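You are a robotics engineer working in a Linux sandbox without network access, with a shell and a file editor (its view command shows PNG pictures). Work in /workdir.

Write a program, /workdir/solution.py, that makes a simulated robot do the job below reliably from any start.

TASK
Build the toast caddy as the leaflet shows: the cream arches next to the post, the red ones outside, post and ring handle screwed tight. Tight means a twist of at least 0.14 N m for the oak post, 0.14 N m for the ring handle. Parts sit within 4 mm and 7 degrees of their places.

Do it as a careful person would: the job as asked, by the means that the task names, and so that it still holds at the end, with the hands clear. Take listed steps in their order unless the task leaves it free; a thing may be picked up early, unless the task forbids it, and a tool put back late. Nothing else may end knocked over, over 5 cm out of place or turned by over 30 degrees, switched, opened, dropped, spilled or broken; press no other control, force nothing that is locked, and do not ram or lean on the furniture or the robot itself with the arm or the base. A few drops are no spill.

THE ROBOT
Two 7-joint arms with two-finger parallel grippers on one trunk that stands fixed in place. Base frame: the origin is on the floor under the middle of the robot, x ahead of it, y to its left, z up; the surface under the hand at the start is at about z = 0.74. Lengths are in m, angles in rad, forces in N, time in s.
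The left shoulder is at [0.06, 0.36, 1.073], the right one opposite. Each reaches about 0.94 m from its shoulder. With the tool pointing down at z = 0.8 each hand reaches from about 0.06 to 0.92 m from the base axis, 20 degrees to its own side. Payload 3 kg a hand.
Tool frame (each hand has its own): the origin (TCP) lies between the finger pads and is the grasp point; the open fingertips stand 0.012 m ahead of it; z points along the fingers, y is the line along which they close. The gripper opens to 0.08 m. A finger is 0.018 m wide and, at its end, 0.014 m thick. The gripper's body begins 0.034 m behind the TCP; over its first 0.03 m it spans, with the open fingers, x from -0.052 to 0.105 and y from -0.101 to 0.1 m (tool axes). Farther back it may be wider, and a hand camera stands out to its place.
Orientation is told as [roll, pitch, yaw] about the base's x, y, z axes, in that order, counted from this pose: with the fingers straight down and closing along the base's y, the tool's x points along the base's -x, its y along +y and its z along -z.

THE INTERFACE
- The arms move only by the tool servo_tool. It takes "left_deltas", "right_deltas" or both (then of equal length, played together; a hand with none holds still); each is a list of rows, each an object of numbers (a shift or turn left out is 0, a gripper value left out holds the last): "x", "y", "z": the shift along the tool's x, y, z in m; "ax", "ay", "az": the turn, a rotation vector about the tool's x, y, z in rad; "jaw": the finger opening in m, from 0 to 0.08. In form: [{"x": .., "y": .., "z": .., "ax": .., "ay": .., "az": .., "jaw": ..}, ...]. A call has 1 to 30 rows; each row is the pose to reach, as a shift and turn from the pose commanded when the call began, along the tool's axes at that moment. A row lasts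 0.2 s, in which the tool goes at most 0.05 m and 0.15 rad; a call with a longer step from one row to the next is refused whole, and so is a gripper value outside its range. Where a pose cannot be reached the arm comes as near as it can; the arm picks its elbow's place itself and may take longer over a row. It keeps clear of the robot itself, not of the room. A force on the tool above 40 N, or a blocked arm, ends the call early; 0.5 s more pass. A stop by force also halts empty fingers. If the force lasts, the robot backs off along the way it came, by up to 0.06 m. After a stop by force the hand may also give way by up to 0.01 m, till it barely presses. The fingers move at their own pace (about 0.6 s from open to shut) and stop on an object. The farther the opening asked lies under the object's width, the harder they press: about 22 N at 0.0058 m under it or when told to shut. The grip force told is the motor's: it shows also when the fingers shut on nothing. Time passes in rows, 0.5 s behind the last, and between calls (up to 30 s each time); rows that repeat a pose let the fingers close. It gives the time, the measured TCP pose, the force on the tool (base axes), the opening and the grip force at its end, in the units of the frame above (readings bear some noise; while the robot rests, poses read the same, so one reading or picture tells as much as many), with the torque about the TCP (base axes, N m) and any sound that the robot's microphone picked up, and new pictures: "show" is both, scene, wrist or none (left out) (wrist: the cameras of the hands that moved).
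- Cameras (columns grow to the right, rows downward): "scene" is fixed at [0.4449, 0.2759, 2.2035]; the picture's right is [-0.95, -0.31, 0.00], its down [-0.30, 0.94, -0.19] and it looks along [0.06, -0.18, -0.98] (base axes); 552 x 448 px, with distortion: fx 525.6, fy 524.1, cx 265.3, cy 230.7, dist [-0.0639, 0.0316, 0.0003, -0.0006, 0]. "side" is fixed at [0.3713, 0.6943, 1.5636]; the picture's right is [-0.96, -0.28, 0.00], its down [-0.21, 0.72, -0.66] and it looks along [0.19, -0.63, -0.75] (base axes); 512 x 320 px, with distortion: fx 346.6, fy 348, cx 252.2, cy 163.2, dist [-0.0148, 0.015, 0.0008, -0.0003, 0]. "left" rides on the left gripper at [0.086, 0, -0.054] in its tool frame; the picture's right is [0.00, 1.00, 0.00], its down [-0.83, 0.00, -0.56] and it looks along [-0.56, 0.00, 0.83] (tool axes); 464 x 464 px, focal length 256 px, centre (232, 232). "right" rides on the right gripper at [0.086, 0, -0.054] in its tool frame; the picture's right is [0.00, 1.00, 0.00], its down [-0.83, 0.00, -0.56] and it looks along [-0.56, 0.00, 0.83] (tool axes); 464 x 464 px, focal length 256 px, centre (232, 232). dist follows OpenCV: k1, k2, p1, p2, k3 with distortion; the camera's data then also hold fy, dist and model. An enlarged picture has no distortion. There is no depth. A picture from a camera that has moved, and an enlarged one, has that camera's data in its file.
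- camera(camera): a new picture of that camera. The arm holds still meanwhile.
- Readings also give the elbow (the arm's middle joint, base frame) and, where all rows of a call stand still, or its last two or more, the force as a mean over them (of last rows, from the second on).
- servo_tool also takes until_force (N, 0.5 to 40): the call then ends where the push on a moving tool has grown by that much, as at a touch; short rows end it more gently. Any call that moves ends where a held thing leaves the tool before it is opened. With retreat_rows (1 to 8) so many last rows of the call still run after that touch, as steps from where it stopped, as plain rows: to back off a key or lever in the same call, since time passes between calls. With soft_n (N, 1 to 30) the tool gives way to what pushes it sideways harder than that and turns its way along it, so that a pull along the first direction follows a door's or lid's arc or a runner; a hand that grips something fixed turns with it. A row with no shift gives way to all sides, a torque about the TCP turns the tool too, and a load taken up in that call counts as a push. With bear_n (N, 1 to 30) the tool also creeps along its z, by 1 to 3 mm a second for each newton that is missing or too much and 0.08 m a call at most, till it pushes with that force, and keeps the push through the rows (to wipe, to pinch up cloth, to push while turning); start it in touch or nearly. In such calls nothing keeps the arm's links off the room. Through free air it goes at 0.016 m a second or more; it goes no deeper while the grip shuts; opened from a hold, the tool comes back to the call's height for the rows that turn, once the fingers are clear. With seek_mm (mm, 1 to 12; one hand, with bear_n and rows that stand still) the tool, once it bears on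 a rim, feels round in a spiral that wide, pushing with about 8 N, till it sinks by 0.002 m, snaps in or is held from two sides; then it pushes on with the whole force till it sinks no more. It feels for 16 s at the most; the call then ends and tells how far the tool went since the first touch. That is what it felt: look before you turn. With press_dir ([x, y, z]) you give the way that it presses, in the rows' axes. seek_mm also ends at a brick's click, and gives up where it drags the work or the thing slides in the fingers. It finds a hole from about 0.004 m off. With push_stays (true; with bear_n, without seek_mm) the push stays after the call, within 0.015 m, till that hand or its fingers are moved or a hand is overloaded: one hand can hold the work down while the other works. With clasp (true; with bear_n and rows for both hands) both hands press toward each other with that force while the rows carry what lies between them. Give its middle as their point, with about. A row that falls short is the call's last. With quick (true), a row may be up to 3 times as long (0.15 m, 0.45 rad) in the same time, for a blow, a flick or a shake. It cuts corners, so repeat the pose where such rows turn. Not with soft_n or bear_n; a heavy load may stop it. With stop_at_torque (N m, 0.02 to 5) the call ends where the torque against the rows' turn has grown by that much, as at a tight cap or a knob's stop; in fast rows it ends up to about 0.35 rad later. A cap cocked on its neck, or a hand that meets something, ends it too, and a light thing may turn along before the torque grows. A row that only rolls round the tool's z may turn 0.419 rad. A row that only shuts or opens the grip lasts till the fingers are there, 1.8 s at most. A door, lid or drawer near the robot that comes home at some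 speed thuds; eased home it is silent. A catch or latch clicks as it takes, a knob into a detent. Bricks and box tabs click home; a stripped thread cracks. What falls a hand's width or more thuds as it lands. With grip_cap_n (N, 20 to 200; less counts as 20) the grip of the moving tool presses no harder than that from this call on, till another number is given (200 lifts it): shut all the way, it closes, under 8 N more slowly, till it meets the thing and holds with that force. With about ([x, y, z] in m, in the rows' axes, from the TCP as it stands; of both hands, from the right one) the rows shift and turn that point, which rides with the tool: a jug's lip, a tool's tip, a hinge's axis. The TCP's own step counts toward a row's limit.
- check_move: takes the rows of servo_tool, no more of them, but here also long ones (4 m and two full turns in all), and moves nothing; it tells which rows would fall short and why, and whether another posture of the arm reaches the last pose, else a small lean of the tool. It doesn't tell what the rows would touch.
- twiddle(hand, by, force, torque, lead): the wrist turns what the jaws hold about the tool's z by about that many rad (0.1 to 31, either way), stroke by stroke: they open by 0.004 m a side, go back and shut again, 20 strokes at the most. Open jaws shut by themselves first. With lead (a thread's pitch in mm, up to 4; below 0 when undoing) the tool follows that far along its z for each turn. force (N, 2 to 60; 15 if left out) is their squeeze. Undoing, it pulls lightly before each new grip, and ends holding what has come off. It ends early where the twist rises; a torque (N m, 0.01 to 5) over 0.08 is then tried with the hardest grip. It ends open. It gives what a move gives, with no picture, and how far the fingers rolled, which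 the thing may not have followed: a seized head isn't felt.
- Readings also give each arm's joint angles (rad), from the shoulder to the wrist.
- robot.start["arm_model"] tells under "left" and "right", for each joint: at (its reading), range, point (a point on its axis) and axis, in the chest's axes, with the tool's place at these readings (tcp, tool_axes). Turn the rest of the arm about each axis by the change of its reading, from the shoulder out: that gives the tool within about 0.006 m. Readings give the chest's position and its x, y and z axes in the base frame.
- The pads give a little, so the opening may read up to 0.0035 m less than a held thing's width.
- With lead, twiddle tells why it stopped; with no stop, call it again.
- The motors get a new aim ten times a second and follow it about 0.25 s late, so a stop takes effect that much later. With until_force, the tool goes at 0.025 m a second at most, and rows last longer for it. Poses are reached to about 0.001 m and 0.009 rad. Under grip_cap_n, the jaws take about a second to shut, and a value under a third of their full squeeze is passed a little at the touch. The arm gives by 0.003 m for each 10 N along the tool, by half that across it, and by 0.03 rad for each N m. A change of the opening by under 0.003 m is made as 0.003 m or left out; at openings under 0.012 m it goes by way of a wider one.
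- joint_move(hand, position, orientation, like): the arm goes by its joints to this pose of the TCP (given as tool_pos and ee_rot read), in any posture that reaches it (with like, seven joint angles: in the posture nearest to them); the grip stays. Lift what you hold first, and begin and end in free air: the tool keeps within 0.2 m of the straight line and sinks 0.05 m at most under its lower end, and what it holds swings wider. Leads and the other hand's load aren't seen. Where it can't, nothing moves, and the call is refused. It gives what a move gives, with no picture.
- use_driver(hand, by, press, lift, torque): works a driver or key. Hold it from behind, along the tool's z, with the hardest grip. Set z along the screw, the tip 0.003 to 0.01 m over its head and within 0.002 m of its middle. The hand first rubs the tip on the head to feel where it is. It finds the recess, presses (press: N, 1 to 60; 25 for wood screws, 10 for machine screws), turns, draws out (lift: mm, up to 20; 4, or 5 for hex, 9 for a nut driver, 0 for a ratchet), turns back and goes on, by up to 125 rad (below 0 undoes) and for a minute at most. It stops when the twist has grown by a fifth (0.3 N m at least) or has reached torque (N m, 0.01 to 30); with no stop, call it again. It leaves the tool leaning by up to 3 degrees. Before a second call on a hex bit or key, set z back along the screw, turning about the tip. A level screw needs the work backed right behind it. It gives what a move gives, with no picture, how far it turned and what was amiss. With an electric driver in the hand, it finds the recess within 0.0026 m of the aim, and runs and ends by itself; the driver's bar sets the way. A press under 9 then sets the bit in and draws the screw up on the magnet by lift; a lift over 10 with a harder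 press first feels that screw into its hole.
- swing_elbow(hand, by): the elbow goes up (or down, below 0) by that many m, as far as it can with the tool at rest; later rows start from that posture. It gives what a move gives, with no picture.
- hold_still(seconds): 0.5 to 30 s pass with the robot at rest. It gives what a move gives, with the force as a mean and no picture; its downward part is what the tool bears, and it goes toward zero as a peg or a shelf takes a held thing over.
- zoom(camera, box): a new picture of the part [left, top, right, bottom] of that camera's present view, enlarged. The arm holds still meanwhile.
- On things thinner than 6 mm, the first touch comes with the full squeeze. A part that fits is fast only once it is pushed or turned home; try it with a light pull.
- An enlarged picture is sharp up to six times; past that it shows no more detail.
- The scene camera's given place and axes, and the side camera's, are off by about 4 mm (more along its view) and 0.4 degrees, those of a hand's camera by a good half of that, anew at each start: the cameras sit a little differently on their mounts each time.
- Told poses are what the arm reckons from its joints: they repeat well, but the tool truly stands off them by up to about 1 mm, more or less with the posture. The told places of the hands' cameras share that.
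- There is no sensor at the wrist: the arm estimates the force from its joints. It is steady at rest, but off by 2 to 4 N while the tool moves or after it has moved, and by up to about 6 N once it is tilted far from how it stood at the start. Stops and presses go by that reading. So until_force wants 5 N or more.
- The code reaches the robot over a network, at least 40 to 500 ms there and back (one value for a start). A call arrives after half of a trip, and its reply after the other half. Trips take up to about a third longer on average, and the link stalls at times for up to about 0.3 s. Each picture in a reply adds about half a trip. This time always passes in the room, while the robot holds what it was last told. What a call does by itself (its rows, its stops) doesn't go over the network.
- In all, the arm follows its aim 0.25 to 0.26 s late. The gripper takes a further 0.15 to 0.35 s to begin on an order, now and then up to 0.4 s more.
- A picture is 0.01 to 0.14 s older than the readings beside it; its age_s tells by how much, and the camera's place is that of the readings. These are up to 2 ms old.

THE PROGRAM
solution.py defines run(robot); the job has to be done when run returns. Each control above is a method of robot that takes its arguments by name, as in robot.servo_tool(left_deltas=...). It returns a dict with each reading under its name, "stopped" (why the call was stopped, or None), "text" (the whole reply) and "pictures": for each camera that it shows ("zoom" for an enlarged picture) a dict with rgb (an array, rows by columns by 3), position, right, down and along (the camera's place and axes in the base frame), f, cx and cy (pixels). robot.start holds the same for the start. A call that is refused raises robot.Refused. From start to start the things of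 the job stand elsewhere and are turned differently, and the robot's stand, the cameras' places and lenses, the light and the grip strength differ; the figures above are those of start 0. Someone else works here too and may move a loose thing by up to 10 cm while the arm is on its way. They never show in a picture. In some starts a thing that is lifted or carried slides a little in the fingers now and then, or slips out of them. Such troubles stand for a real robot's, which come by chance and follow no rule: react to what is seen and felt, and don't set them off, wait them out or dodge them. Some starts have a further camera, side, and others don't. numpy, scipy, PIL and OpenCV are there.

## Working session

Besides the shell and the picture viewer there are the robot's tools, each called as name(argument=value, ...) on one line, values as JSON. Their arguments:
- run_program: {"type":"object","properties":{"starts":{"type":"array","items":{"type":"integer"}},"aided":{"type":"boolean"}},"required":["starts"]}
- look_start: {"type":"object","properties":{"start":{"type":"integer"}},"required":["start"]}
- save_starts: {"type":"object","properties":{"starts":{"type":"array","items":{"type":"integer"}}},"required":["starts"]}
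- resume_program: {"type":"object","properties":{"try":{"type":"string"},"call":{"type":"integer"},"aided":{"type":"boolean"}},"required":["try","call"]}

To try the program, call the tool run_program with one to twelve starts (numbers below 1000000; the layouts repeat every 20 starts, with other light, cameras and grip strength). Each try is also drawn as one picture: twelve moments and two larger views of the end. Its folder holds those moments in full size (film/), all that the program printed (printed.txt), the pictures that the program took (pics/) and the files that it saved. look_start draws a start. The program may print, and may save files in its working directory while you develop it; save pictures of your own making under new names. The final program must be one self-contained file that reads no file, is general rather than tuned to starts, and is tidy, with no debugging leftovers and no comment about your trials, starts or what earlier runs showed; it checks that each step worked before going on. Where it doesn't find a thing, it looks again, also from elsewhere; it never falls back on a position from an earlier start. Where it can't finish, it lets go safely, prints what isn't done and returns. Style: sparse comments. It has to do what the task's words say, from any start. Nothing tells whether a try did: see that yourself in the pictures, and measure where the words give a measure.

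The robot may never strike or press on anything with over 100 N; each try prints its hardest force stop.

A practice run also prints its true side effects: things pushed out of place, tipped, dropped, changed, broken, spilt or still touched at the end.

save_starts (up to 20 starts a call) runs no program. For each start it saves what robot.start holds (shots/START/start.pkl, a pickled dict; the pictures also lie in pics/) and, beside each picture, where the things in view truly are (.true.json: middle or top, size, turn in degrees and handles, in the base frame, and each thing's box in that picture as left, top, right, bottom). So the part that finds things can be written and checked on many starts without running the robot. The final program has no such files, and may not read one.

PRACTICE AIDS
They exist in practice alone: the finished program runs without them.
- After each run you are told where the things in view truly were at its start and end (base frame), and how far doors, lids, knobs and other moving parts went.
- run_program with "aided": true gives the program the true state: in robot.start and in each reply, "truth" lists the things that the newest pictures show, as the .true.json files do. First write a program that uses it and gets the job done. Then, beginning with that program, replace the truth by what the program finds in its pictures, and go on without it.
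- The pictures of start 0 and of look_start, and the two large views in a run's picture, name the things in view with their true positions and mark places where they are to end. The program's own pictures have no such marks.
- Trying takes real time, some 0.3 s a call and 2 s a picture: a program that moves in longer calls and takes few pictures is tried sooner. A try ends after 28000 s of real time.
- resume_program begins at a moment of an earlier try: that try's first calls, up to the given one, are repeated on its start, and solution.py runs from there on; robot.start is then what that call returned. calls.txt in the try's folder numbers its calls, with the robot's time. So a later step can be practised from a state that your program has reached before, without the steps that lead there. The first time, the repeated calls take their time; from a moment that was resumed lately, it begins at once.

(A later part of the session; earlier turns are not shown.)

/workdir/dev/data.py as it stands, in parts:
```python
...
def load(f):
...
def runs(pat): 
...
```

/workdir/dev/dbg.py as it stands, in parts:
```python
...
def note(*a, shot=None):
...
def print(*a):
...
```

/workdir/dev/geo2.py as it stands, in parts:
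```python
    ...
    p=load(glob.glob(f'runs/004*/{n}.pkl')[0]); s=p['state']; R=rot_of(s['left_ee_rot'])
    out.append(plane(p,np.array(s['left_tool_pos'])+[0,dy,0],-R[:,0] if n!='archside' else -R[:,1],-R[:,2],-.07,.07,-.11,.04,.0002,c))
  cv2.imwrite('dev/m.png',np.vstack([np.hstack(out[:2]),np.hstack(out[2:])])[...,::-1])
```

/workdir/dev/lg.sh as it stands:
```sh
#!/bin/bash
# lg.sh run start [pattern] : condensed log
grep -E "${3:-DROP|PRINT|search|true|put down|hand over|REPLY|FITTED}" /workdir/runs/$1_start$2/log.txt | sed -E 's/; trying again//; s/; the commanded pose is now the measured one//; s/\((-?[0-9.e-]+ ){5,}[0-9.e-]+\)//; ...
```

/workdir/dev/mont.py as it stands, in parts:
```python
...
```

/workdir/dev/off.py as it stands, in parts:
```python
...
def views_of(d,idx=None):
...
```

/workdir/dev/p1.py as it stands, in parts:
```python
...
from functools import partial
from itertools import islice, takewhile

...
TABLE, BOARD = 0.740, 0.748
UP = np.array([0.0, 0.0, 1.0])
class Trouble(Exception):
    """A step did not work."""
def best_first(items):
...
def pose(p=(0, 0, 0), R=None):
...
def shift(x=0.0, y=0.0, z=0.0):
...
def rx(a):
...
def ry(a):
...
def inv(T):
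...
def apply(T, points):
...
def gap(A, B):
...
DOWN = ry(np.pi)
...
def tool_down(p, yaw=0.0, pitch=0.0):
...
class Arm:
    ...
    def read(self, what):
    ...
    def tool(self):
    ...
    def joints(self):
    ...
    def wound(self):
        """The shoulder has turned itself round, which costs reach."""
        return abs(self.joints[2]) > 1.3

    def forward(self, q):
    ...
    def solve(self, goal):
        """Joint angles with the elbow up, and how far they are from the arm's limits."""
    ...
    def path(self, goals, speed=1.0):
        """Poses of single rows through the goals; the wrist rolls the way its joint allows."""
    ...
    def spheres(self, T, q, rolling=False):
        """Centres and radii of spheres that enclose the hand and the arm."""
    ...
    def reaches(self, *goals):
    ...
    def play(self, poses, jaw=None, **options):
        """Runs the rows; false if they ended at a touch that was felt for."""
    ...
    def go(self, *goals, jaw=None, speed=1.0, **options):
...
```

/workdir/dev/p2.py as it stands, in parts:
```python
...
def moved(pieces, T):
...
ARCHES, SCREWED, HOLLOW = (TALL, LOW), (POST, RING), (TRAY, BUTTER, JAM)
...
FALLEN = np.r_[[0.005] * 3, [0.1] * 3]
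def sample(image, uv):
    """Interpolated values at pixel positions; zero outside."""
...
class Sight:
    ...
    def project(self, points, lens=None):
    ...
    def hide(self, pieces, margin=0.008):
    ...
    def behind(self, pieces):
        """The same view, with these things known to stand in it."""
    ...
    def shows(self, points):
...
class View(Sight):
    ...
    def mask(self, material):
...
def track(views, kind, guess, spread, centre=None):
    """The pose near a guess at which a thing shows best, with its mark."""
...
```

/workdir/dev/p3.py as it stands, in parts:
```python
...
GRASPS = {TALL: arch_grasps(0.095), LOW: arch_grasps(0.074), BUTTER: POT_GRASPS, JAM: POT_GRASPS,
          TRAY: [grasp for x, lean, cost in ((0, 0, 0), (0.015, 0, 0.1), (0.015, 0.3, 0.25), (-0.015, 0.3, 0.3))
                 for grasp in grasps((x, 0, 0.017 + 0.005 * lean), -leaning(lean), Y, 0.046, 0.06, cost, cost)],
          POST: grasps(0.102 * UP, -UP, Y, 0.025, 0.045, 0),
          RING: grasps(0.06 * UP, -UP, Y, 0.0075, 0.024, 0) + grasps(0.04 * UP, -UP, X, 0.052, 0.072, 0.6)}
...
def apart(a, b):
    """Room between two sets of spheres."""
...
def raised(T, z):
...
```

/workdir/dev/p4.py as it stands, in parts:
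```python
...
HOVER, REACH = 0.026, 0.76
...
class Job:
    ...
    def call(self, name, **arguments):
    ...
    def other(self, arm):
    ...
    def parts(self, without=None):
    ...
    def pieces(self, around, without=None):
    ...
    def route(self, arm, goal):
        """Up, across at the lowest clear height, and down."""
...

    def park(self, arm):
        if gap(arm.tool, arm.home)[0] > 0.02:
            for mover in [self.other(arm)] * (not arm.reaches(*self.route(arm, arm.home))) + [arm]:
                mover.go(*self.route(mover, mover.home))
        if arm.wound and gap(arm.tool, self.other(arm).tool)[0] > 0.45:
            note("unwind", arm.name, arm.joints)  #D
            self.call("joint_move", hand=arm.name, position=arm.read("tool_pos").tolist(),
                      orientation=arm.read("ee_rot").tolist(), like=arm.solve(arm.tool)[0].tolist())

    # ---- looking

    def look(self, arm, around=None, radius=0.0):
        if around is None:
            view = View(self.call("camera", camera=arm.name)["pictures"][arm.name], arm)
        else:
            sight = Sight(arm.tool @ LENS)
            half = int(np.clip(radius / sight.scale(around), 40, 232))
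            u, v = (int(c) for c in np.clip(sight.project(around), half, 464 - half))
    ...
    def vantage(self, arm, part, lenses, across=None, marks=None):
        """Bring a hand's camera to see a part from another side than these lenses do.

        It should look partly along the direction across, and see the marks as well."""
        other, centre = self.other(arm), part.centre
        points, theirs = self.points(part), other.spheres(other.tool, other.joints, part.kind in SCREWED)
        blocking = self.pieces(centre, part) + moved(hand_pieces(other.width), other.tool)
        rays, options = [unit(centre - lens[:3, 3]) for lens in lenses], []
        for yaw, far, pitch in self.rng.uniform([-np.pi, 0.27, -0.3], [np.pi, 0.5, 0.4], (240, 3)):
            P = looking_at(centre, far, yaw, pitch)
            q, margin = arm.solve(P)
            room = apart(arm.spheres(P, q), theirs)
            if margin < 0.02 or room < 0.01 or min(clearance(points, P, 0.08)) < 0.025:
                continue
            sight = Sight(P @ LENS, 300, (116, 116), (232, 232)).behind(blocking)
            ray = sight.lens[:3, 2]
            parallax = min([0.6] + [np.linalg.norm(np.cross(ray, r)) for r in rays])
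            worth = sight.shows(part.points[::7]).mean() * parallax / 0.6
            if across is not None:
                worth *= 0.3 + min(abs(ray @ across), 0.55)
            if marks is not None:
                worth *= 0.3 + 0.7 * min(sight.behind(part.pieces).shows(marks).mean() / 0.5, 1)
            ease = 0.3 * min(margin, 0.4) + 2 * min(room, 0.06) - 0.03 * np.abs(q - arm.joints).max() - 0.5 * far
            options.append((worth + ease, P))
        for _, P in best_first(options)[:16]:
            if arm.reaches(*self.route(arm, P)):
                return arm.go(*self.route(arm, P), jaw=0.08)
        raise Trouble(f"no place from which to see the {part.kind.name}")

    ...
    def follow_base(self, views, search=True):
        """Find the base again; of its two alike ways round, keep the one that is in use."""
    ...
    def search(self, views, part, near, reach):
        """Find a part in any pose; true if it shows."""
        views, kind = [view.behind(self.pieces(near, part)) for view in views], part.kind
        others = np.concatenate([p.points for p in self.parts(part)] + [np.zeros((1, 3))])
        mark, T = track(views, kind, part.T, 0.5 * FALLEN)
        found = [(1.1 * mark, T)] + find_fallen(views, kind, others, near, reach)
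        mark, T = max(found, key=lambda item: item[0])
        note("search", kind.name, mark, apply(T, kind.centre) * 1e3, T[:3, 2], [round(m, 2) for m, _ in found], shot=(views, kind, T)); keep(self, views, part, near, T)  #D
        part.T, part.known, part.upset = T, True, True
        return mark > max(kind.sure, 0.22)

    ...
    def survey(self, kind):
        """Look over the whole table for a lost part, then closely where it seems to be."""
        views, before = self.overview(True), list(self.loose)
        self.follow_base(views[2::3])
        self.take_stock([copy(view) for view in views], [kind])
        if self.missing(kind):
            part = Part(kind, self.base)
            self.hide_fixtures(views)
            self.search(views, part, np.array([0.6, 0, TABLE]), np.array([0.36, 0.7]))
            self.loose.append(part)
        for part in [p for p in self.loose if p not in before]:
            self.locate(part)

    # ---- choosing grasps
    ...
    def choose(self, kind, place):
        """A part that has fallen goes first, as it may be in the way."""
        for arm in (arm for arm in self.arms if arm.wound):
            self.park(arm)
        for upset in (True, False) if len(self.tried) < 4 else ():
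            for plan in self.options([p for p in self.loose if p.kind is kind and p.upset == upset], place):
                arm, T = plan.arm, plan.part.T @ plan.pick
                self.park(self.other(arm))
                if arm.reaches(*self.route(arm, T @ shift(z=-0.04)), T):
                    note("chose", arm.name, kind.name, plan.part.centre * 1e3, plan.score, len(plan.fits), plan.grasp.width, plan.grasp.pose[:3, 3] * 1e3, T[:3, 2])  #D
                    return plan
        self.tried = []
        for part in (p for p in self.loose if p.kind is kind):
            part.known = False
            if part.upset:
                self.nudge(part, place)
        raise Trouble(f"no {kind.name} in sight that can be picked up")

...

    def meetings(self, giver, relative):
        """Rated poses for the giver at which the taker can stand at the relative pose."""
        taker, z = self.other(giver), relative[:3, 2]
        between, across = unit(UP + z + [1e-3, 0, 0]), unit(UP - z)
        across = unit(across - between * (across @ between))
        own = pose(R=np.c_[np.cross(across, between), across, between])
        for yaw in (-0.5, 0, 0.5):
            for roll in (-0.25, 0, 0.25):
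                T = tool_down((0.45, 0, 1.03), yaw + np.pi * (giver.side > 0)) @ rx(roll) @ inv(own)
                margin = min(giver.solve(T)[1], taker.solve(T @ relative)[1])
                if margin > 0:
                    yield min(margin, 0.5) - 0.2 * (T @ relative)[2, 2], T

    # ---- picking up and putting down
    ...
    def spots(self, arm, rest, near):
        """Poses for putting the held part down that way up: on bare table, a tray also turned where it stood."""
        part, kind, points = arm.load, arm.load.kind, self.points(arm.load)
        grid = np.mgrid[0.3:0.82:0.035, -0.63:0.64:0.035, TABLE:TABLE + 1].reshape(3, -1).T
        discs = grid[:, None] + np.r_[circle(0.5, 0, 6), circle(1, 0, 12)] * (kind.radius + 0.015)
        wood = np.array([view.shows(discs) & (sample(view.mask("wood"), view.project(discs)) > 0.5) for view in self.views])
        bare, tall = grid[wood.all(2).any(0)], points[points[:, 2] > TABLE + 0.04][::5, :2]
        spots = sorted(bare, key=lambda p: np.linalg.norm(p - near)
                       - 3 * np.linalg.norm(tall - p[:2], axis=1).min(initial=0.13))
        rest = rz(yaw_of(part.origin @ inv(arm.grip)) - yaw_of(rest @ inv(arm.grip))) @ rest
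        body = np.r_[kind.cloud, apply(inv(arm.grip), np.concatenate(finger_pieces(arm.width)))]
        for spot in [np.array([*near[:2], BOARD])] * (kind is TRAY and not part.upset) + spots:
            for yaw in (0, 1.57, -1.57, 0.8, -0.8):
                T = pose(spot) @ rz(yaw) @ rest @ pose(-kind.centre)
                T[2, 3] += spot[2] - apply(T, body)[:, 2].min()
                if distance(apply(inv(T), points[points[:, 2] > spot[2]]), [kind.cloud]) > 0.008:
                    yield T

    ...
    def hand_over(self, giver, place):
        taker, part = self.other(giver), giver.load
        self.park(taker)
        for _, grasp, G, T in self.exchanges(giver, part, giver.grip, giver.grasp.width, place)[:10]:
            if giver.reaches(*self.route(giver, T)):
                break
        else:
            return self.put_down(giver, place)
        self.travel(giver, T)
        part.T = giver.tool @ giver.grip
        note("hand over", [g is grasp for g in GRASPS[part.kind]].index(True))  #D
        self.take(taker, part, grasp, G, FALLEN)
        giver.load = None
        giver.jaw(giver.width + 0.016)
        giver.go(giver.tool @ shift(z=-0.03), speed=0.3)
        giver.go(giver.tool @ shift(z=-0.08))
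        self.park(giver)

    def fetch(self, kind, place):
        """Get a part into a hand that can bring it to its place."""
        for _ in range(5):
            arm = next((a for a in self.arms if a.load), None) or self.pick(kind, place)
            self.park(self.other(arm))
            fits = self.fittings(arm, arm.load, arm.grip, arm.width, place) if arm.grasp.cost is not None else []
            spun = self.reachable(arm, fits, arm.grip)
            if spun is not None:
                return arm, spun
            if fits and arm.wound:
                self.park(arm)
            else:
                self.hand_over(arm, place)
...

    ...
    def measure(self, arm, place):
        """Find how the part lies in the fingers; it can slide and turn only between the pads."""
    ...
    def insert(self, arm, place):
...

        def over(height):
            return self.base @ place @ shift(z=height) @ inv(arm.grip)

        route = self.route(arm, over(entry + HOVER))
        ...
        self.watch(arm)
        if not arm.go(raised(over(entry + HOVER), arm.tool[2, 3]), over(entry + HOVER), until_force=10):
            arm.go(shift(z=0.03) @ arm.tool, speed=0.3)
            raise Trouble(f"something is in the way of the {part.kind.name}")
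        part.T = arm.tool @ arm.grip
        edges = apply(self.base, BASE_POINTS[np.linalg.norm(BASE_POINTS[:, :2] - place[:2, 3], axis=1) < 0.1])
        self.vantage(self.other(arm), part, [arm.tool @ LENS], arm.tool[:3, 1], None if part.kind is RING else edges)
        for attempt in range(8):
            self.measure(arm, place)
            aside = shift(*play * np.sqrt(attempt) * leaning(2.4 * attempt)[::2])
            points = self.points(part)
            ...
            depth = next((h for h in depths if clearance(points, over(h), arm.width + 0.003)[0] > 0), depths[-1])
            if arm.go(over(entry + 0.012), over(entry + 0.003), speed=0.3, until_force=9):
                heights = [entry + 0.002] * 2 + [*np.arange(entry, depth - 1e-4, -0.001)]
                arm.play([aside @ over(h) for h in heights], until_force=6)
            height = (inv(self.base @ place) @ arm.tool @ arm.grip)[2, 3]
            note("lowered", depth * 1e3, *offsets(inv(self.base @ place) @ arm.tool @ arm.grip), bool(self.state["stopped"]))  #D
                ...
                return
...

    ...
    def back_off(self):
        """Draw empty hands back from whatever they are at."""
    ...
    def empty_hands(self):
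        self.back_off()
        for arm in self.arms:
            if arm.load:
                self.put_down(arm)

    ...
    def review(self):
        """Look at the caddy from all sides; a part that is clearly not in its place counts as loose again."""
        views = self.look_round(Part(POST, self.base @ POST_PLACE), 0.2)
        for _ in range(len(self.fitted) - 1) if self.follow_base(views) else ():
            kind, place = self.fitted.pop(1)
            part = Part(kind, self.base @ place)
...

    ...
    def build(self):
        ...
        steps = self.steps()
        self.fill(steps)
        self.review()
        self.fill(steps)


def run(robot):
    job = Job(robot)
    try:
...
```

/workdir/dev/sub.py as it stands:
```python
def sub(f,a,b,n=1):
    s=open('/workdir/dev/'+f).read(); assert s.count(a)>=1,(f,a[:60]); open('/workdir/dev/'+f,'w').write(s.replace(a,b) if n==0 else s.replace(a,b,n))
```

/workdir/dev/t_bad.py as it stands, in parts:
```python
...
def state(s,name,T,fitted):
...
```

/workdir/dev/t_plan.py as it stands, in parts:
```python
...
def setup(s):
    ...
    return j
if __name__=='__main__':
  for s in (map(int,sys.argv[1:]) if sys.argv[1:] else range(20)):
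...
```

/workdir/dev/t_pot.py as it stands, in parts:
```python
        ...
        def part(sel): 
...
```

```bash
cd /workdir/dev; for s in 48 53; do echo == $s; W=150 ./lg.sh 023 $s "DROP|PRINT|put down|hand over|nudge|FITTED|REPLY|search|true" | awk '/true/ {printf "   TRUE %s %s %s err %s\n",$4,$5,$6,$8; next} {print}' | head -46; done
```

```text
== 48
[oak ok] [crumb ok] [crumb ok] 62 t338 DROP cream arch [465 -6 921]
66 t365 search cream arch 0.72 [495 -9 775] [0.88 -0.47 0.00]  ..#45
   TRUE [494 -8 772] err 3
72 t401 hand over 0
[cream ok] [cream ok] 115 t533 REPLY stopped in row 13 (right hand): the force on the tool passed its limit at 57 N (the readings are from after the s
116 t538 PRINT the left hand was stopped
117 t538 REPLY stopped in row 3 (right hand): the force on the tool passed its limit at 46 N (the readings are from after the stop) (hand on the other
118 t539 PRINT the left hand was stopped
[cream ok] 137 t623 DROP cream arch [523 -164 960]
141 t649 search cream arch 0.9 [481 -141 801] [-0.00 0.01 1.00]  ..#84
   TRUE [400 -115 761] err 94
[cream ok] [red ok] 173 t768 DROP red arch [478 -125 979]
177 t804 search red arch 0.075 [543 -68 901] [0.81 0.10 -0.58]  ..#105
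   TRUE [384 -126 2] err 914
181 t829 search red arch 0.21 [559 -662 781] [-0.72 -0.17 0.67]  ..#109 #110 #111
   TRUE [384 -126 2] err 962
184 t854 search red arch 0.088 [594 -610 758] [-0.15 -0.10 0.98]  ..#115
   TRUE [384 -126 2] err 922
[red ok] [red ok] 212 t959 PRINT no red arch in sight that can be picked up
217 t999 search red arch 0.2 [632 -634 772] [0.21 0.66 -0.72]  ..#134 #135 #136
   TRUE [384 -126 2] err 956
220 t1025 search red arch 0.1 [566 -618 758] [0.10 0.90 -0.43]  ..#140
   TRUE [384 -126 2] err 920
222 t1025 PRINT no red arch in sight that can be picked up
227 t1055 search red arch 0.24 [620 -668 782] [-0.50 0.35 0.79]  ..#145 #146 #147
   TRUE [384 -126 2] err 979
230 t1078 search red arch 0.093 [616 -661 788] [0.57 0.03 0.82]  ..#151
   TRUE [384 -126 2] err 979
232 t1078 PRINT no red arch in sight that can be picked up
236 t1105 search red arch 0.18 [569 -620 797] [-0.08 0.64 0.77]  ..#156 #157 #158
   TRUE [384 -126 2] err 954
239 t1126 search red arch 0.097 [570 -619 761] [0.25 0.89 -0.39]  ..#162
   TRUE [384 -126 2] err 924
241 t1126 PRINT no red arch in sight that can be picked up
245 t1152 search red arch 0.26 [620 -659 783] [-0.39 0.68 0.62]  ..#167 #168 #169
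   TRUE [384 -126 2] err 974
248 t1180 search red arch 0.094 [590 -639 750] [-0.60 0.79 -0.12]  ..#173
   TRUE [384 -126 2] err 930
250 t1180 PRINT no red arch in sight that can be picked up
254 t1208 search red arch 0.23 [629 -635 778] [0.61 0.40 -0.69]  ..#178 #179 #180
   TRUE [384 -126 2] err 959
257 t1232 search red arch 0.11 [551 -625 756] [-0.58 0.73 -0.36]  ..#184
   TRUE [384 -126 2] err 920
259 t1232 PRINT no red arch in sight that can be picked up
263 t1260 search red arch 0.19 [553 -605 770] [0.76 0.06 -0.65]  ..#189 #190 #191
   TRUE [384 -126 2] err 921
== 53
[oak ok] [crumb ok] 49 t244 put down [755 350 747] 0.51
53 t260 PRINT the crumb tray is not where it was
56 t280 search crumb tray 0.97 [846 329 749] [-0.03 -0.01 1.00]  ..#40
   TRUE [846 327 747] err 3
[crumb ok] 75 t348 DROP cream arch [469 -276 980]
79 t377 search cream arch 0.7 [473 -307 763] [0.03 -0.97 0.23]  ..#54
   TRUE [473 -308 761] err 3
85 t398 put down [440 -70 752] 91.6
90 t442 hand over 6
[cream ok] [cream ok] 119 t543 PRINT the cream arch is not where it was
122 t570 search cream arch 0.05 [359 -269 788] [-0.23 0.88 -0.41]  ..#78
   TRUE [450 91 760] err 372
127 t612 search cream arch 0.97 [450 92 762] [-0.16 -0.99 -0.01]  ..#88
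   TRUE [450 91 760] err 3
133 t646 hand over 4
138 t670 REPLY right hand out of reach, approached as far as the arm can: row 9 (row 9: joint 5, 6 at its end (1 is at the shoulder); short by 0.003 m
140 t674 REPLY right hand out of reach, approached as far as the arm can: row 1 (row 1: joint 5, 6 at its end (1 is at the shoulder); short by 0.012 m
158 t682 PRINT no place from which to see the cream arch
160 t690 REPLY right hand out of reach, approached as far as the arm can: row 1 (row 1: joint 5, 6 at its end (1 is at the shoulder); short by 0.012 m
178 t697 PRINT no place from which to see the cream arch
180 t704 REPLY right hand out of reach, approached as far as the arm can: row 1 (row 1: joint 5, 6 at its end (1 is at the shoulder); short by 0.012 m
198 t711 PRINT no place from which to see the cream arch
200 t719 REPLY right hand out of reach, approached as far as the arm can: row 1 (row 1: joint 5, 6 at its end (1 is at the shoulder); short by 0.011 m
201 t720 put down [405 105 788] 90.5
203 t732 REPLY right hand out of reach, approached as far as the arm can: row 1 (row 1: joint 5, 6 at its end (1 is at the shoulder); short by 0.011 m
210 t742 REPLY right hand out of reach, approached as far as the arm can: row 1 (row 1: joint 5, 6 at its end (1 is at the shoulder); short by 0.012 m
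212 t744 REPLY right hand out of reach, approached as far as the arm can: row 1 (row 1: joint 5, 6 at its end (1 is at the shoulder); short by 0.012 m
218 t770 REPLY right hand out of reach, approached as far as the arm can: row 1 (row 1: joint 5, 6 at its end (1 is at the shoulder); short by 0.012 m
236 t776 PRINT no place from which to see the cream arch
238 t783 REPLY right hand out of reach, approached as far as the arm can: row 1 (row 1: joint 5, 6 at its end (1 is at the shoulder); short by 0.012 m
239 t784 put down [405 105 788] 0.8
241 t796 REPLY right hand out of reach, approached as far as the arm can: row 1 (row 1: joint 5, 6 at its end (1 is at the shoulder); short by 0.012 m
247 t811 REPLY right hand out of reach, approached as far as the arm can: row 1 (row 1: joint 5, 6 at its end (1 is at the shoulder); short by 0.012 m
249 t813 REPLY right hand out of reach, approached as far as the arm can: row 1 (row 1: joint 5, 6 at its end (1 is at the shoulder); short by 0.012 m
255 t838 REPLY right hand out of reach, approached as far as the arm can: row 1 (row 1: joint 5, 6 at its end (1 is at the shoulder); short by 0.012 m
273 t844 PRINT no place from which to see the cream arch
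275 t851 REPLY right hand out of reach, approached as far as the arm can: row 1 (row 1: joint 5, 6 at its end (1 is at the shoulder); short by 0.013 m
276 t852 put down [405 105 788] 0.47
278 t865 REPLY right hand out of reach, approached as far as the arm can: row 1 (row 1: joint 5, 6 at its end (1 is at the shoulder); short by 0.011 m
285 t876 REPLY right hand out of reach, approached as far as the arm can: row 1 (row 1: joint 5, 6 at its end (1 is at the shoulder); short by 0.012 m
287 t878 REPLY right hand out of reach, approached as far as the arm can: row 1 (row 1: joint 5, 6 at its end (1 is at the shoulder); short by 0.012 m
290 t886 PRINT the cream arch is not where it was
292 t893 REPLY right hand out of reach, approached as far as the arm can: row 1 (row 1: joint 5, 6 at its end (1 is at the shoulder); short by 0.012 m
295 t900 REPLY right hand out of reach, approached as far as the arm can: row 1 (row 1: joint 5, 6 at its end (1 is at the shoulder); short by 0.013 m
297 t922 search cream arch 0.75 [386 157 746] [-0.30 0.95 -0.03]  ..#110
   TRUE [387 155 742] err 4
```

```bash
cd /workdir/dev; sed -n '106,126p' /workdir/runs/023_start48/log.txt | cut -c1-330; echo; sed -n '129,143p' /workdir/runs/023_start53/log.txt | cut -c1-330; echo; sed -n '262,280p' /workdir/runs/023_start57/log.txt | cut -c1-300; grep -n "53[0-9]\.[0-9] s" /workdir/runs/023_start48/calls.txt
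```

```text
105 t515 held 0.77 slid [1.0 -0.4 -0.5] [-3.1 -13.1 3.3] at [2 -1 43] [-4.1 -8.9 -1.4] #64 #65
106 t519 lowered -2.0 [-0 0 21] [3.2 -2.1 -2.0] True
107 t521    anchor [0.25 -0.02 -0.12] 0.88 #66
108 t521    anchor [2.7 1.2 0.3] 0.88 #67
109 t521 held 0.79 slid [0.33 0.07 -0.22] [0.1 0.7 -1.6] at [1 -0 44] [3.3 -1.4 -4.1] #66 #67
110 t528 lowered -2.0 [0.5 2.1 2.9] [3.3 1.6 -3.1] True
111 t533    anchor [-0.07 -0.24 -0.00] 0.88 #68
112 t533    anchor [2.6 1.4 0.3] 0.85 #69
113 t533 check 0.77 [0.1 -0.2 1.0] [3 -6 -3139]
114 t533 FITTED cream arch
115 t533 REPLY servo_tool stopped in row 13 (right hand): the force on the tool passed its limit at 57 N (the readings are from after the stop) (hand on the other arm
116 t538 PRINT the left hand was stopped; trying again
117 t538 REPLY servo_tool stopped in row 3 (right hand): the force on the tool passed its limit at 46 N (the readings are from after the stop) (hand on the other arm)
118 t539 PRINT the left hand was stopped; trying again
119 t551   base [2.1 -0.2 0.6] 0.23 0.96
120 t551 chose right cream arch [366 -412 798] 3.6 2 0.005 [40 0 85] [-0.58 -0.01 -0.81]
121 t558 see 0.63 [-1.5 2.7 -2.1] 1.7 #71
122 t563 see 0.77 [1.6 -2.8 1.6] 1.6 #71 #72
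123 t569 grip 0.0045 0.68 None
124 t575   base [1.4 0.1 0.1] -0.033 0.88
125 t584    anchor [0.56 0.18 -0.15] 0.82 #74

128 t612   true [450 91 760] err 3 tilt 90 90
129 t623 chose right cream arch [450 92 762] 2.3 0 0.014 [0 0 88] [0.00 0.01 -1.00]
130 t628 see 0.82 [-0.31 0.11 0.30] 0.24 #89
131 t633 see 0.89 [-0.05 -0.30 0.60] 0.27 #89 #90
132 t638 grip 0.015 0.93 None
133 t646 hand over 4
134 t653 see 0.89 [-0.7 3.8 -0.6] 3.6 #91
135 t659 see 0.87 [-0.04 -0.10 -0.32] 0.83 #91 #92
136 t664 grip 0.0045 0.35 None
137 t667     no reach right [420 -420 1080] [0.00 0.00 -1.00] 0.079 right hand would fall short: row 4, 5, 6, 7, 8, 9 (row 4: joint 5, 6 at its end (1 is at the shoulder); short by 0.018 m and 0.192 rad; anot her posture of the arm reaches the last pose)
138 t670 REPLY servo_tool right hand out of reach, approached as far as the arm can: row 9 (row 9: joint 5, 6 at its end (1 is at the shoulder); short by 0.003 m and 
139 t674     no reach right [420 -420 1080] [0.00 0.00 -1.00] 0.079 right hand would fall short: row 1, 2, 3, 4, 5, 6, 7, 8 (row 1: joint 5, 6 at its end (1 is at the shoulder); short by 0.025 m and 0.262 rad ; another posture of the arm reaches the last pose)
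140 t674 REPLY servo_tool right hand out of reach, approached as far as the arm can: row 1 (row 1: joint 5, 6 at its end (1 is at the shoulder); short by 0.012 m and 
141 t680   base [0.41 0.02 -0.08] 0.021 0.89
142 t682     no reach right [557 -82 1031] [-0.00 0.18 -0.98] 0.57 right hand would fall short: row 1, 2, 3, 4, 5, 6, 7, 8, 9 (row 1: joint 5, 6 at its end (1 is at the shoulder); short by 0.01 m and 0.209 r ad; another posture of the arm reaches the last pose)

261 t1257 see 0.85 [-0.21 0.00 -0.23] 0.32 #183
262 t1261 see 0.87 [0.56 0.34 0.49] 1.1 #183 #184
263 t1267 grip 0.015 1.3 None
264 t1274 hand over 4
265 t1278 see 0.96 [4.7 -1.6 -4.6] 1.3 #185
266 t1284 see 0.92 [-2.7 1.0 5.5] 3.1 #185 #186
267 t1290 grip 0.0043 0.21 None
268 t1305 REPLY servo_tool right hand out of reach, approached as far as the arm can: row 3 (row 3: joint 1, 7 at its end (1 is at the shoulder); short by 0.005 m and 
269 t1306   base [3.2 -5.8 -0.1] 1.7 0.75
270 t1306 REPLY servo_tool right hand out of reach, approached as far as the arm can: row 1 (row 1: joint 1, 7 at its end (1 is at the shoulder); short by 0.004 m and 
271 t1313    anchor [0.32 -0.05 -0.64] 0.66 #188
272 t1313    anchor [0.1 1.0 1.4] 0.61 #189
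273 t1313 held 0.82 slid [3.5 -0.6 -0.9] [-15.1 -2.2 -6.0] at [0 -8 106] [81 10 179] #188 #189
274 t1313 REPLY servo_tool right hand out of reach, approached as far as the arm can: row 1 (row 1: joint 1, 7 at its end (1 is at the shoulder); short by 0.01 m and 0
275 t1315 PRINT row 1 steps farther than a row can; nothing moved; trying again
276 t1321     no reach right [528 74 822] [-0.02 0.44 -0.90] 0.64 right hand would fall short: row 1, 2, 3, 4, 5 (row 1: joint 1, 7 at its end (1 is at the shoulder); short by 0.005 m and 0.087 rad; another  posture of the arm reaches the last pose)
277 t1321     no reach right [524 130 822] [0.02 -0.44 -0.90] 0.82 right hand would fall short: row 5, 6, 7, 8, 9 (row 5: joint 1 at its end (1 is at the shoulder); short by 0.009 m and 0.436 rad; another po sture of the arm reaches the last pose)
278 t1331   base [-0.53 -0.38 0.41] -0.046 0.71
279 t1339    anchor [0.30 0.55 -0.32] 0.61 #191
283:283 531.0 s servo_tool
284:284 532.7 s servo_tool
285:285 533.0 s zoom
286:286 533.4 s zoom
287:287 534.3 s check_move
288:288 537.7 s servo_tool
289:289 538.0 s check_move
290:290 539.4 s servo_tool
291:291 539.7 s check_move
851:851 1535.1 s check_move
852:852 1538.2 s servo_tool
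853:853 1538.5 s zoom
854:854 1539.9 s check_move
```

```bash
cd /workdir/dev; sed -n '168,250p' /workdir/runs/023_start58/log.txt | grep -v anchor | cut -c1-170 | head -48
```

```text
167 t796 chose left red arch [519 236 786] 3.7 2 0.005 [40 0 64] [-0.56 -0.01 -0.83]
168 t801 see 0.49 [0.1 1.1 -0.4] 1.0 #99
169 t804 see 0.74 [-0.34 -0.21 0.41] 0.59 #99 #100
170 t810 grip 0.0046 0.53 None
171 t816   base [0.04 0.10 0.77] -0.17 0.88
174 t824 held 0.88 slid [-0.2 0.1 2.3] [-11 40 0] at [0 -1 46] [-17 37 7] #102 #103
175 t827 lowered 8.0 [0 -1 33] [-2.9 2.1 0.3] True
178 t828 held 0.92 slid [0.25 -0.92 -0.45] [-5.8 4.7 -1.1] at [0 -1 43] [-7.0 4.9 -2.2] #104 #105
179 t830 lowered 8.0 [-0 -1 33] [-5.3 1.9 1.7] True
182 t831 held 0.93 slid [0.13 0.47 -0.36] [2.1 -12.1 -0.4] at [0 1 43] [4.3 -13.9 -0.1] #106 #107
183 t834 lowered 8.0 [0 -1 33] [0.7 -3.0 -0.0] True
186 t834 held 0.93 slid [-0.24 -0.04 0.02] [1.3 3.1 -2.3] at [-0 -1 44] [1.8 0.1 -2.6] #108 #109
187 t837 lowered 8.0 [-0 -0 32] [-4.2 3.1 -1.9] True
190 t838 held 0.93 slid [0.26 -0.02 -0.18] [-1.3 -1.7 1.9] at [0 0 44] [-5.9 -0.5 0.4] #110 #111
191 t840 lowered 8.0 [-1 -0 33] [-2.6 7.6 1.3] True
194 t841 held 0.88 slid [0.15 0.12 0.22] [-0.3 -7.1 -0.4] at [-0 1 44] [6.4 -5.3 0.3] #112 #113
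195 t844 lowered 8.0 [0 -0 33] [-3.0 -1.4 1.2] True
198 t844 held 0.87 slid [-0.26 -0.30 0.16] [2.1 15.0 -1.6] at [-0 -0 43] [-1.7 13.7 -1.1] #114 #115
199 t847 lowered 8.0 [0 -0 32] [-5.0 4.7 -1.9] True
202 t848 held 0.92 slid [-0.26 -0.08 -0.45] [-2.8 7.5 2.3] at [0 -1 44] [-8.1 12.2 0.1] #116 #117
203 t850 lowered 8.0 [-0 -1 32] [-0.3 -1.7 0.4] True
204 t851 PRINT the red arch does not go in; trying again
205 t856   base [0.15 -0.11 0.01] -0.055 0.91
208 t865 held 0.93 slid [0.6 1.7 -0.2] [19.4 -3.0 3.8] at [1 1 43] [15.4 -5.4 6.6] #119 #120
209 t868 lowered 8.0 [0 -0 32] [0.8 -0.5 -4.5] True
212 t868 held 0.89 slid [0.77 0.33 -0.16] [9 -34 5] at [0 1 44] [10 -34 -3] #121 #122
213 t871 lowered 8.0 [0 -1 32] [-0.77 0.81 -0.72] True
216 t872 held 0.88 slid [-1.0 0.5 0.1] [4.0 -2.1 -0.9] at [-1 0 44] [5.0 -1.2 1.2] #123 #124
217 t874 lowered 8.0 [1 -1 31] [-1.7 -1.1 3.6] True
220 t875 held 0.89 slid [1.4 -0.5 1.1] [1.0 -7.7 0.7] at [1 -0 44] [0.1 -8.7 4.4] #125 #126
221 t878 lowered 8.0 [1 -1 33] [-3.9 0.4 7.2] True
224 t879 held 0.88 slid [-0.3 0.5 -1.3] [-0.0 5.9 0.9] at [-0 1 42] [4.8 8.2 2.3] #127 #128
225 t881 lowered 8.0 [1 -1 32] [-5.3 -0.6 3.0] True
228 t882 held 0.87 slid [-0.69 0.08 -0.36] [0.1 5.5 -2.0] at [-0 -1 44] [-3.5 5.0 -8.2] #129 #130
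229 t885 lowered 8.0 [-0 -0 31] [-1.1 2.9 1.1] True
232 t886 held 0.89 slid [-0.33 -0.21 0.32] [-0.2 -3.3 -0.7] at [0 -0 44] [-1.3 -0.3 2.0] #131 #132
233 t888 lowered 8.0 [1 -0 31] [-1.4 -3.3 2.0] True
236 t889 held 0.88 slid [0.78 0.06 0.21] [0.4 2.0 0.6] at [0 0 44] [-1.2 -0.2 1.2] #133 #134
237 t891 lowered 8.0 [1 -0 31] [-0.4 -1.2 2.6] True
238 t892 PRINT the red arch does not go in; trying again
239 t899   base [0.22 0.44 0.14] 0.19 0.88
242 t908 held 0.89 slid [-0.8 -1.7 0.8] [-23 24 -11] at [-1 -2 44] [-27 23 -11] #136 #137
243 t910 lowered 8.0 [1 -0 32] [-1.0 9.3 -1.4] True
246 t911 held 0.91 slid [-0.00 -0.58 0.17] [-9.3 2.2 -0.2] at [-0 -0 44] [-1.2 8.7 -0.7] #138 #139
247 t913 lowered 8.0 [1 -2 32] [-8.6 -3.4 4.0] True
```

```bash
cd /workdir/dev; sed -n '250,262p' /workdir/runs/023_start58/log.txt | grep -v anchor | cut -c1-170;  sed -n '155,167p' /workdir/runs/023_start58/log.txt | grep -v anchor | cut -c1-170; R=/workdir/runs/023_start58; python mont.py m.png 4 0.8 $R/o174_102.jpg $R/o174_103.jpg $R/o208_119.jpg $R/o208_120.jpg; python - <<'E'
import pickle,numpy as np
np.set_printoptions(suppress=True,precision=3,linewidth=170)
d=pickle.load(open('/workdir/runs/023_start48/data.pkl','rb'))
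for i in (66,67,68,69): print(i,d[i]['hand'],d[i]['tool'][:3,3],d[i]['tool'][:3,2],d[i]['tool'][:3,0])
E
```

```text
250 t914 held 0.93 slid [0.39 -0.16 -0.41] [-1.6 -5.8 1.4] at [1 -0 44] [-9.2 -8.1 1.9] #140 #141
251 t919 lowered 8.0 [-0.5 0.5 18.0] [1.5 10.1 -8.1] True
254 t920 held 0.91 slid [-0.60 0.53 0.18] [2.5 7.9 -1.6] at [-1 1 44] [1.5 9.1 -8.3] #142 #143
255 t926 lowered 8.0 [0.8 -0.3 8.2] [0.75 0.13 -0.79] False
258 t929 check 0.81 [0.55 -0.89 0.42] [-15.5 3.4 -0.2]
259 t929 FITTED red arch
260 t933 chose left red arch [520 306 785] 3.8 2 0.005 [40 0 64] [-0.55 -0.02 -0.83]
261 t936 see 0.47 [-0.2 1.1 -0.0] 1.1 #146
154 t732 hand over 4
155 t736 see 0.98 [4.4 0.1 -3.7] 2.5 #92
156 t743 see 0.92 [-2.1 0.8 4.0] 1.1 #92 #93
157 t748 grip 0.0046 0.86 None
158 t768   base [-1.5 2.3 0.5] 0.097 0.76
161 t779 held 0.82 slid [1.4 0.9 1.2] [6.3 -11.0 0.6] at [1 1 45] [3.6 -14.0 2.6] #95 #96
162 t787 lowered -2.0 [-0.46 0.31 0.81] [4.5 2.0 -5.9] False
165 t790 check 0.74 [0.22 0.37 0.59] [8 -44 -3]
166 t790 FITTED red arch
66 left [ 0.44  -0.037  0.879] [ 0.62  -0.005 -0.784] [ 0.784 -0.033  0.62 ]
67 right [0.557 0.099 1.026] [-0.141 -0.254 -0.957] [ 0.46   0.839 -0.291]
68 left [ 0.411 -0.039  0.873] [ 0.623 -0.005 -0.782] [ 0.782 -0.033  0.623]
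69 right [0.557 0.099 1.026] [-0.141 -0.254 -0.957] [ 0.46   0.839 -0.291]
```

View /workdir/dev/m.png

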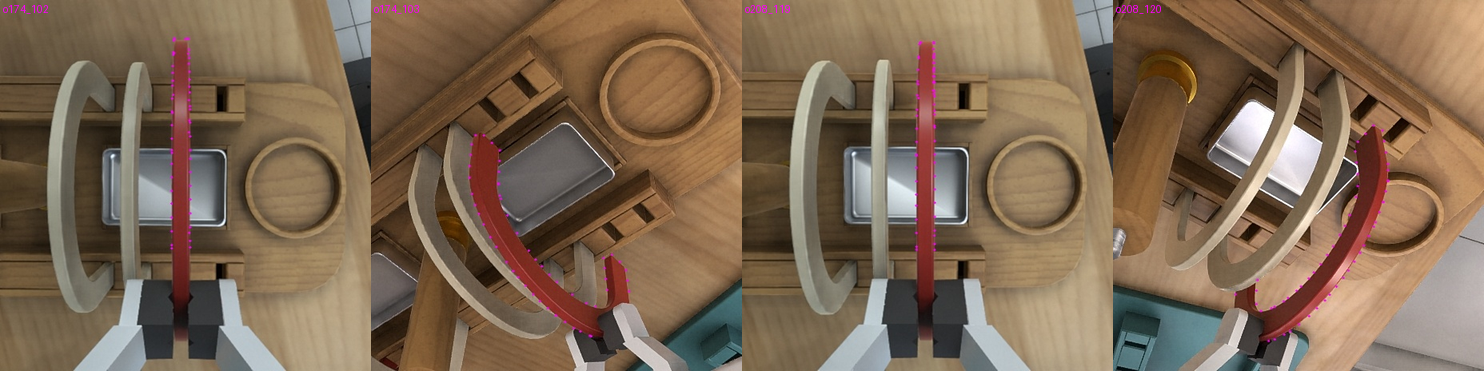

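```bash
cd /workdir/dev
cat > t_aa.py <<'E'
from t_plan import *
from scipy.spatial.transform import Rotation
def put(j,arm,T):
    j.state=dict(j.state); n=arm.name
    j.state[n+'_tool_pos']=T[:3,3]; j.state[n+'_ee_rot']=Rotation.from_matrix((T@inv(DOWN))[:3,:3]).as_euler('xyz'); j.state[n+'_joint angles']=arm.solve(T)[0]
if __name__=='__main__':
    d=pickle.load(open('/workdir/runs/023_start48/data.pkl','rb')); j=setup(8); L,R_=j.arms
    put(j,L,d[68]['tool']); put(j,R_,d[69]['tool'])
    for a in j.arms:
        o=j.other(a); th=o.spheres(o.tool,o.joints); t0=time.time()
        print(a.name,[round(1e3*apart(a.spheres(T,a.solve(T)[0]),th)) for T in [a.tool]+a.path(j.route(a,a.home))],time.time()-t0)
    seen={}
    for p in ('023*','022*','019*'):
        for s,f in runs(p).items(): seen.setdefault(s%20,f)
    for s,f in sorted(seen.items()):
        vs=views_of(load(f),range(6))[1]; j=setup(s)
        g=np.mgrid[.1:1.2:.01,-.12:.13:.04,TABLE:TABLE+1].transpose(1,2,3,0)[:,:,0]
        w=sum((sample(v.mask('wood'),v.project(g))>.5)*v.shows(g) for v in vs)>0
        xs=g[:,0,0][w.mean(1)>.7]; print(s,'edge',round(xs.min(),2),'base',j.base[:2,3],'boards',round(j.boards[1:,0].min(),2),round(j.boards[1:,0].max(),2),'leaflet',None if j.leaflet is None else round(j.leaflet[0,3],2))
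E
python t_aa.py
```

```text
left [63, 67, 71, 63, 48, 41, 39, 37, 27, 2, -18, -27, -23, -7, 16, 41, 61, 74, 89, 93, 96, 102, 110, 121, 134] 0.10757684707641602
right [63, 72, 79, 87, 89, 80, 72, 66, 60, 57, 56, 57, 62, 69, 79, 91, 104, 113, 117, 123, 130, 137, 146, 155, 163, 172, 182, 194, 205, 216, 229, 243] 0.13263964653015137
0 edge 0.4 base [ 0.61 -0.02] boards 0.44 0.75 leaflet None
1 edge 0.35 base [ 0.55 -0.03] boards 0.39 0.7 leaflet None
2 edge 0.4 base [0.64 0.06] boards 0.44 0.76 leaflet None
3 edge 0.27 base [0.55 0.06] boards 0.28 0.59 leaflet None
4 edge 0.39 base [0.61 0.  ] boards 0.44 0.76 leaflet None
5 edge 0.4 base [0.63 0.05] boards 0.44 0.75 leaflet None
6 edge 0.35 base [0.56 0.04] boards 0.39 0.71 leaflet None
7 edge 0.29 base [0.57 0.09] boards 0.34 0.65 leaflet None
8 edge 0.27 base [ 0.48 -0.1 ] boards 0.28 0.6 leaflet None
9 edge 0.44 base [ 0.67 -0.04] boards 0.49 0.81 leaflet None
10 edge 0.44 base [0.67 0.1 ] boards 0.49 0.8 leaflet None
11 edge 0.44 base [ 0.66 -0.05] boards 0.5 0.8 leaflet None
12 edge 0.39 base [ 0.6 -0. ] boards 0.45 0.76 leaflet None
13 edge 0.29 base [0.57 0.  ] boards 0.34 0.65 leaflet None
14 edge 0.29 base [ 0.55 -0.1 ] boards 0.34 0.65 leaflet None
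15 edge 0.34 base [0.57 0.09] boards 0.39 0.7 leaflet None
16 edge 0.34 base [ 0.55 -0.1 ] boards 0.39 0.71 leaflet None
17 edge 0.44 base [0.66 0.12] boards 0.49 0.8 leaflet None
18 edge 0.4 base [ 0.6  -0.01] boards 0.44 0.75 leaflet None
19 edge 0.4 base [ 0.6  -0.04] boards 0.44 0.75 leaflet None
```

```bash
cd /workdir/dev; mkdir -p bak23; cp p[1-4].py bak23/; python - <<'E'
from sub import sub
sub('p1.py','''        """The shoulder has turned itself round, which costs reach."""
        return abs(self.joints[2]) > 1.3
''','''        """The shoulder or the wrist has turned itself round, which costs reach."""
        return np.abs(self.joints - self.solve(self.tool)[0])[[2, 4]].max() > 1.3
''')
s=open('p4.py').read()
a=s.index('    def park(self, arm):'); b=s.index('    # ---- looking')
s=s[:a]+'''    def leeway(self, arm, goal):
        """The least room that the arm leaves to the other one on its way to the goal."""
        other = self.other(arm)
        theirs = other.spheres(other.tool, other.joints)
        return min(apart(arm.spheres(T, arm.solve(T)[0]), theirs) for T in arm.path(self.route(arm, goal)))

    def park(self, arm):
        """Send the arm home; if the other one is in its way, that goes first."""
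        if gap(arm.tool, arm.home)[0] > 0.02:
            other, room = self.other(arm), self.leeway(arm, arm.home)
            if room < 0.025 and self.leeway(other, other.home) > room + 0.01:
                note("  other first", other.name, room)  #D
                other.go(*self.route(other, other.home))
            arm.go(*self.route(arm, arm.home))

    def unwind(self):
        for arm in self.arms:
            if arm.wound:
                self.park(arm)
                self.park(self.other(arm))
                note("unwind", arm.name, arm.joints, arm.wound)  #D
                self.call("joint_move", hand=arm.name, position=arm.read("tool_pos").tolist(),
                          orientation=arm.read("ee_rot").tolist(), like=arm.solve(arm.tool)[0].tolist())

'''+s[b:]
open('p4.py','w').write(s)
sub('p4.py','''        for _, P in best_first(options)[:16]:
            if arm.reaches(*self.route(arm, P)):
''','''        for _, P in best_first(options)[:24]:
            if self.leeway(arm, P) > 0.005 and arm.reaches(*self.route(arm, P)):
                note("  vantage", len(options), _, max(o[0] for o in options))  #D
''')
sub('p4.py','''        for arm in (arm for arm in self.arms if arm.wound):
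            self.park(arm)
''','''        self.unwind()
''')
sub('p4.py','''            if fits and arm.wound:
                self.park(arm)
''','''            if fits and arm.wound:
                self.unwind()
''')
sub('p4.py','''                self.back_off()
                held = held''','''                self.back_off()
                self.unwind()
                held = held''')
# search: hide the part's twins where they truly stand
sub('p4.py','''        views, kind = [view.behind(self.pieces(near, part)) for view in views], part.kind
''','''        kind, twins = part.kind, []
        for twin in (p for p in self.parts(part) if p.kind is kind and p.known):
            mark, T = track([view.behind(self.pieces(twin.centre, twin)) for view in views], kind, twin.T, 0.4 * FALLEN)
            twins += moved(kind.pieces, T if mark > kind.sure and gap(T, twin.T)[0] < 0.008 else twin.T)
        views = [view.behind(self.pieces(near, part)) for view in views]
        for view in views:
            view.hide(twins, 0.005)
''')
sub('p4.py','''        """Find a part in any pose; true if it shows."""''','''        """Find a part in any pose, with others of its kind blanked out; true if it shows."""''')
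# hand-over place
sub('p4.py','''    def meetings(self, giver, relative):
        """Rated poses for the giver at which the taker can stand at the relative pose."""
''','''    def meeting_points(self):
        """Well over the table, in case the part falls; better beside the caddy than over it."""
        points = np.mgrid[0:1, -0.2:0.21:0.05, 1.03:1.04].reshape(3, -1).T + [self.base[0, 3] - 0.02, 0, 0]
        beside = np.max(np.abs(apply(inv(self.base), points)[:, :2]) - [0.13, 0.07], axis=1)
        return [(0.15, points[np.argmax(np.minimum(beside, 0.08) - 0.1 * np.abs(points[:, 1]))]), (0, points[4])]

    def meetings(self, giver, relative):
        """Rated poses for the giver at which the taker can stand at the relative pose."""
''')
sub('p4.py','''        for yaw in (-0.5, 0, 0.5):
            for roll in (-0.25, 0, 0.25):
                T = tool_down((0.45, 0, 1.03), yaw + np.pi * (giver.side > 0)) @ rx(roll) @ inv(own)
                margin = min(giver.solve(T)[1], taker.solve(T @ relative)[1])
                if margin > 0:
                    yield min(margin, 0.5) - 0.2 * (T @ relative)[2, 2], T
''','''        for (bonus, point), yaw, roll in product(self.meeting_points(), (-0.5, 0, 0.5), (-0.25, 0, 0.25)):
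            T = tool_down(point, yaw + np.pi * (giver.side > 0)) @ rx(roll) @ inv(own)
            margin = min(giver.solve(T)[1], taker.solve(T @ relative)[1])
            if margin > 0:
                yield bonus + min(margin, 0.5) - 0.2 * (T @ relative)[2, 2], T
''')
sub('p1.py','import islice, takewhile','import islice, product, takewhile')
sub('p4.py','''note("hand over", [g is grasp for g in GRASPS[part.kind]].index(True))''','''note("hand over", [g is grasp for g in GRASPS[part.kind]].index(True), T[:3, 3] * 1e3, T[:3, 2], (T @ giver.grip @ G)[:3, 2])''')
sub('p4.py','''        spots = sorted(bare, key=lambda p: np.linalg.norm(p - near)
''','''        spots = sorted(bare, key=lambda p: np.linalg.norm(p - near) + 2 * max(self.base[0, 3] - 0.1 - p[0], 0)
''')
# insertion
sub('p4.py','''        def over(height):
            return self.base @ place @ shift(z=height) @ inv(arm.grip)
''','''        def over(height, lean=0.0):
            return self.base @ pose(place[:3, 3] + height * UP) @ ry(lean) @ pose(R=place[:3, :3]) @ inv(arm.grip)
''')
sub('p4.py','''        if not arm.go(raised(over(entry + HOVER), arm.tool[2, 3]), over(entry + HOVER), until_force=10):
            arm.go(shift(z=0.03) @ arm.tool, speed=0.3)
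            raise Trouble(f"something is in the way of the {part.kind.name}")
''','''        hover = over(entry + HOVER)
        if not arm.go(raised(hover, arm.tool[2, 3]), hover, until_force=10) or gap(arm.tool, hover)[0] > 0.012:
            arm.go(shift(z=0.03) @ arm.tool, speed=0.3)
            raise Trouble(f"the {part.kind.name} did not get over its place")
''')
sub('p4.py','''        for attempt in range(8):
            self.measure(arm, place)
''','''        for attempt, outward in enumerate((0, 0, 1, 1, 0, -1, 1, 1)):
            self.measure(arm, place)
            # Leaning an arch takes the fingers past a neighbour that leans toward them.
            lean = outward * np.copysign(0.045, place[0, 3]) * (part.kind in ARCHES)
''')
sub('p4.py','''            if arm.go(over(entry + 0.012), over(entry + 0.003), speed=0.3, until_force=9):
                heights = [entry + 0.002] * 2 + [*np.arange(entry, depth - 1e-4, -0.001)]
                arm.play([aside @ over(h) for h in heights], until_force=6)
''','''            if arm.go(*(over(entry + h, lean) for h in (HOVER, 0.012, 0.003)[not lean:]), speed=0.3, until_force=9):
                heights = [entry + 0.002] * 2 + [*np.arange(entry, depth - 1e-4, -0.001)]
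                arm.play([aside @ over(h, lean) for h in heights], until_force=6)
''')
# end check
sub('p4.py','''        for _ in range(len(self.fitted) - 1) if self.follow_base(views) else ():
''','''        if not self.follow_base(views):
            return False
        for _ in range(len(self.fitted) - 1):
''')
sub('p4.py','''                self.loose.append(part)

    def fill''','''                self.loose.append(part)
        return not self.loose

    def fill''')
sub('p4.py','''        self.fill(steps)
        self.review()
        self.fill(steps)
''','''        self.fill(steps)
        for _ in range(4):
            if self.review():
                return
            self.fill(steps)
        raise Trouble("not every part shows in its place")
''')
E
grep -n "def parts" -A3 p4.py; grep -n "def pieces" -A3 p4.py
```

```text
34:    def parts(self, without=None):
35-        return [p for p in self.loose if p is not without] + [Part(kind, self.base @ place) for kind, place in self.fitted]
36-
37-    def missing(self, kind):
45:    def pieces(self, around, without=None):
46-        return [piece for p in self.parts(without) if np.linalg.norm(p.centre - around) < 0.3 for piece in p.pieces]
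47-
48-    def sits(self, part, place, ease=1.0):
```

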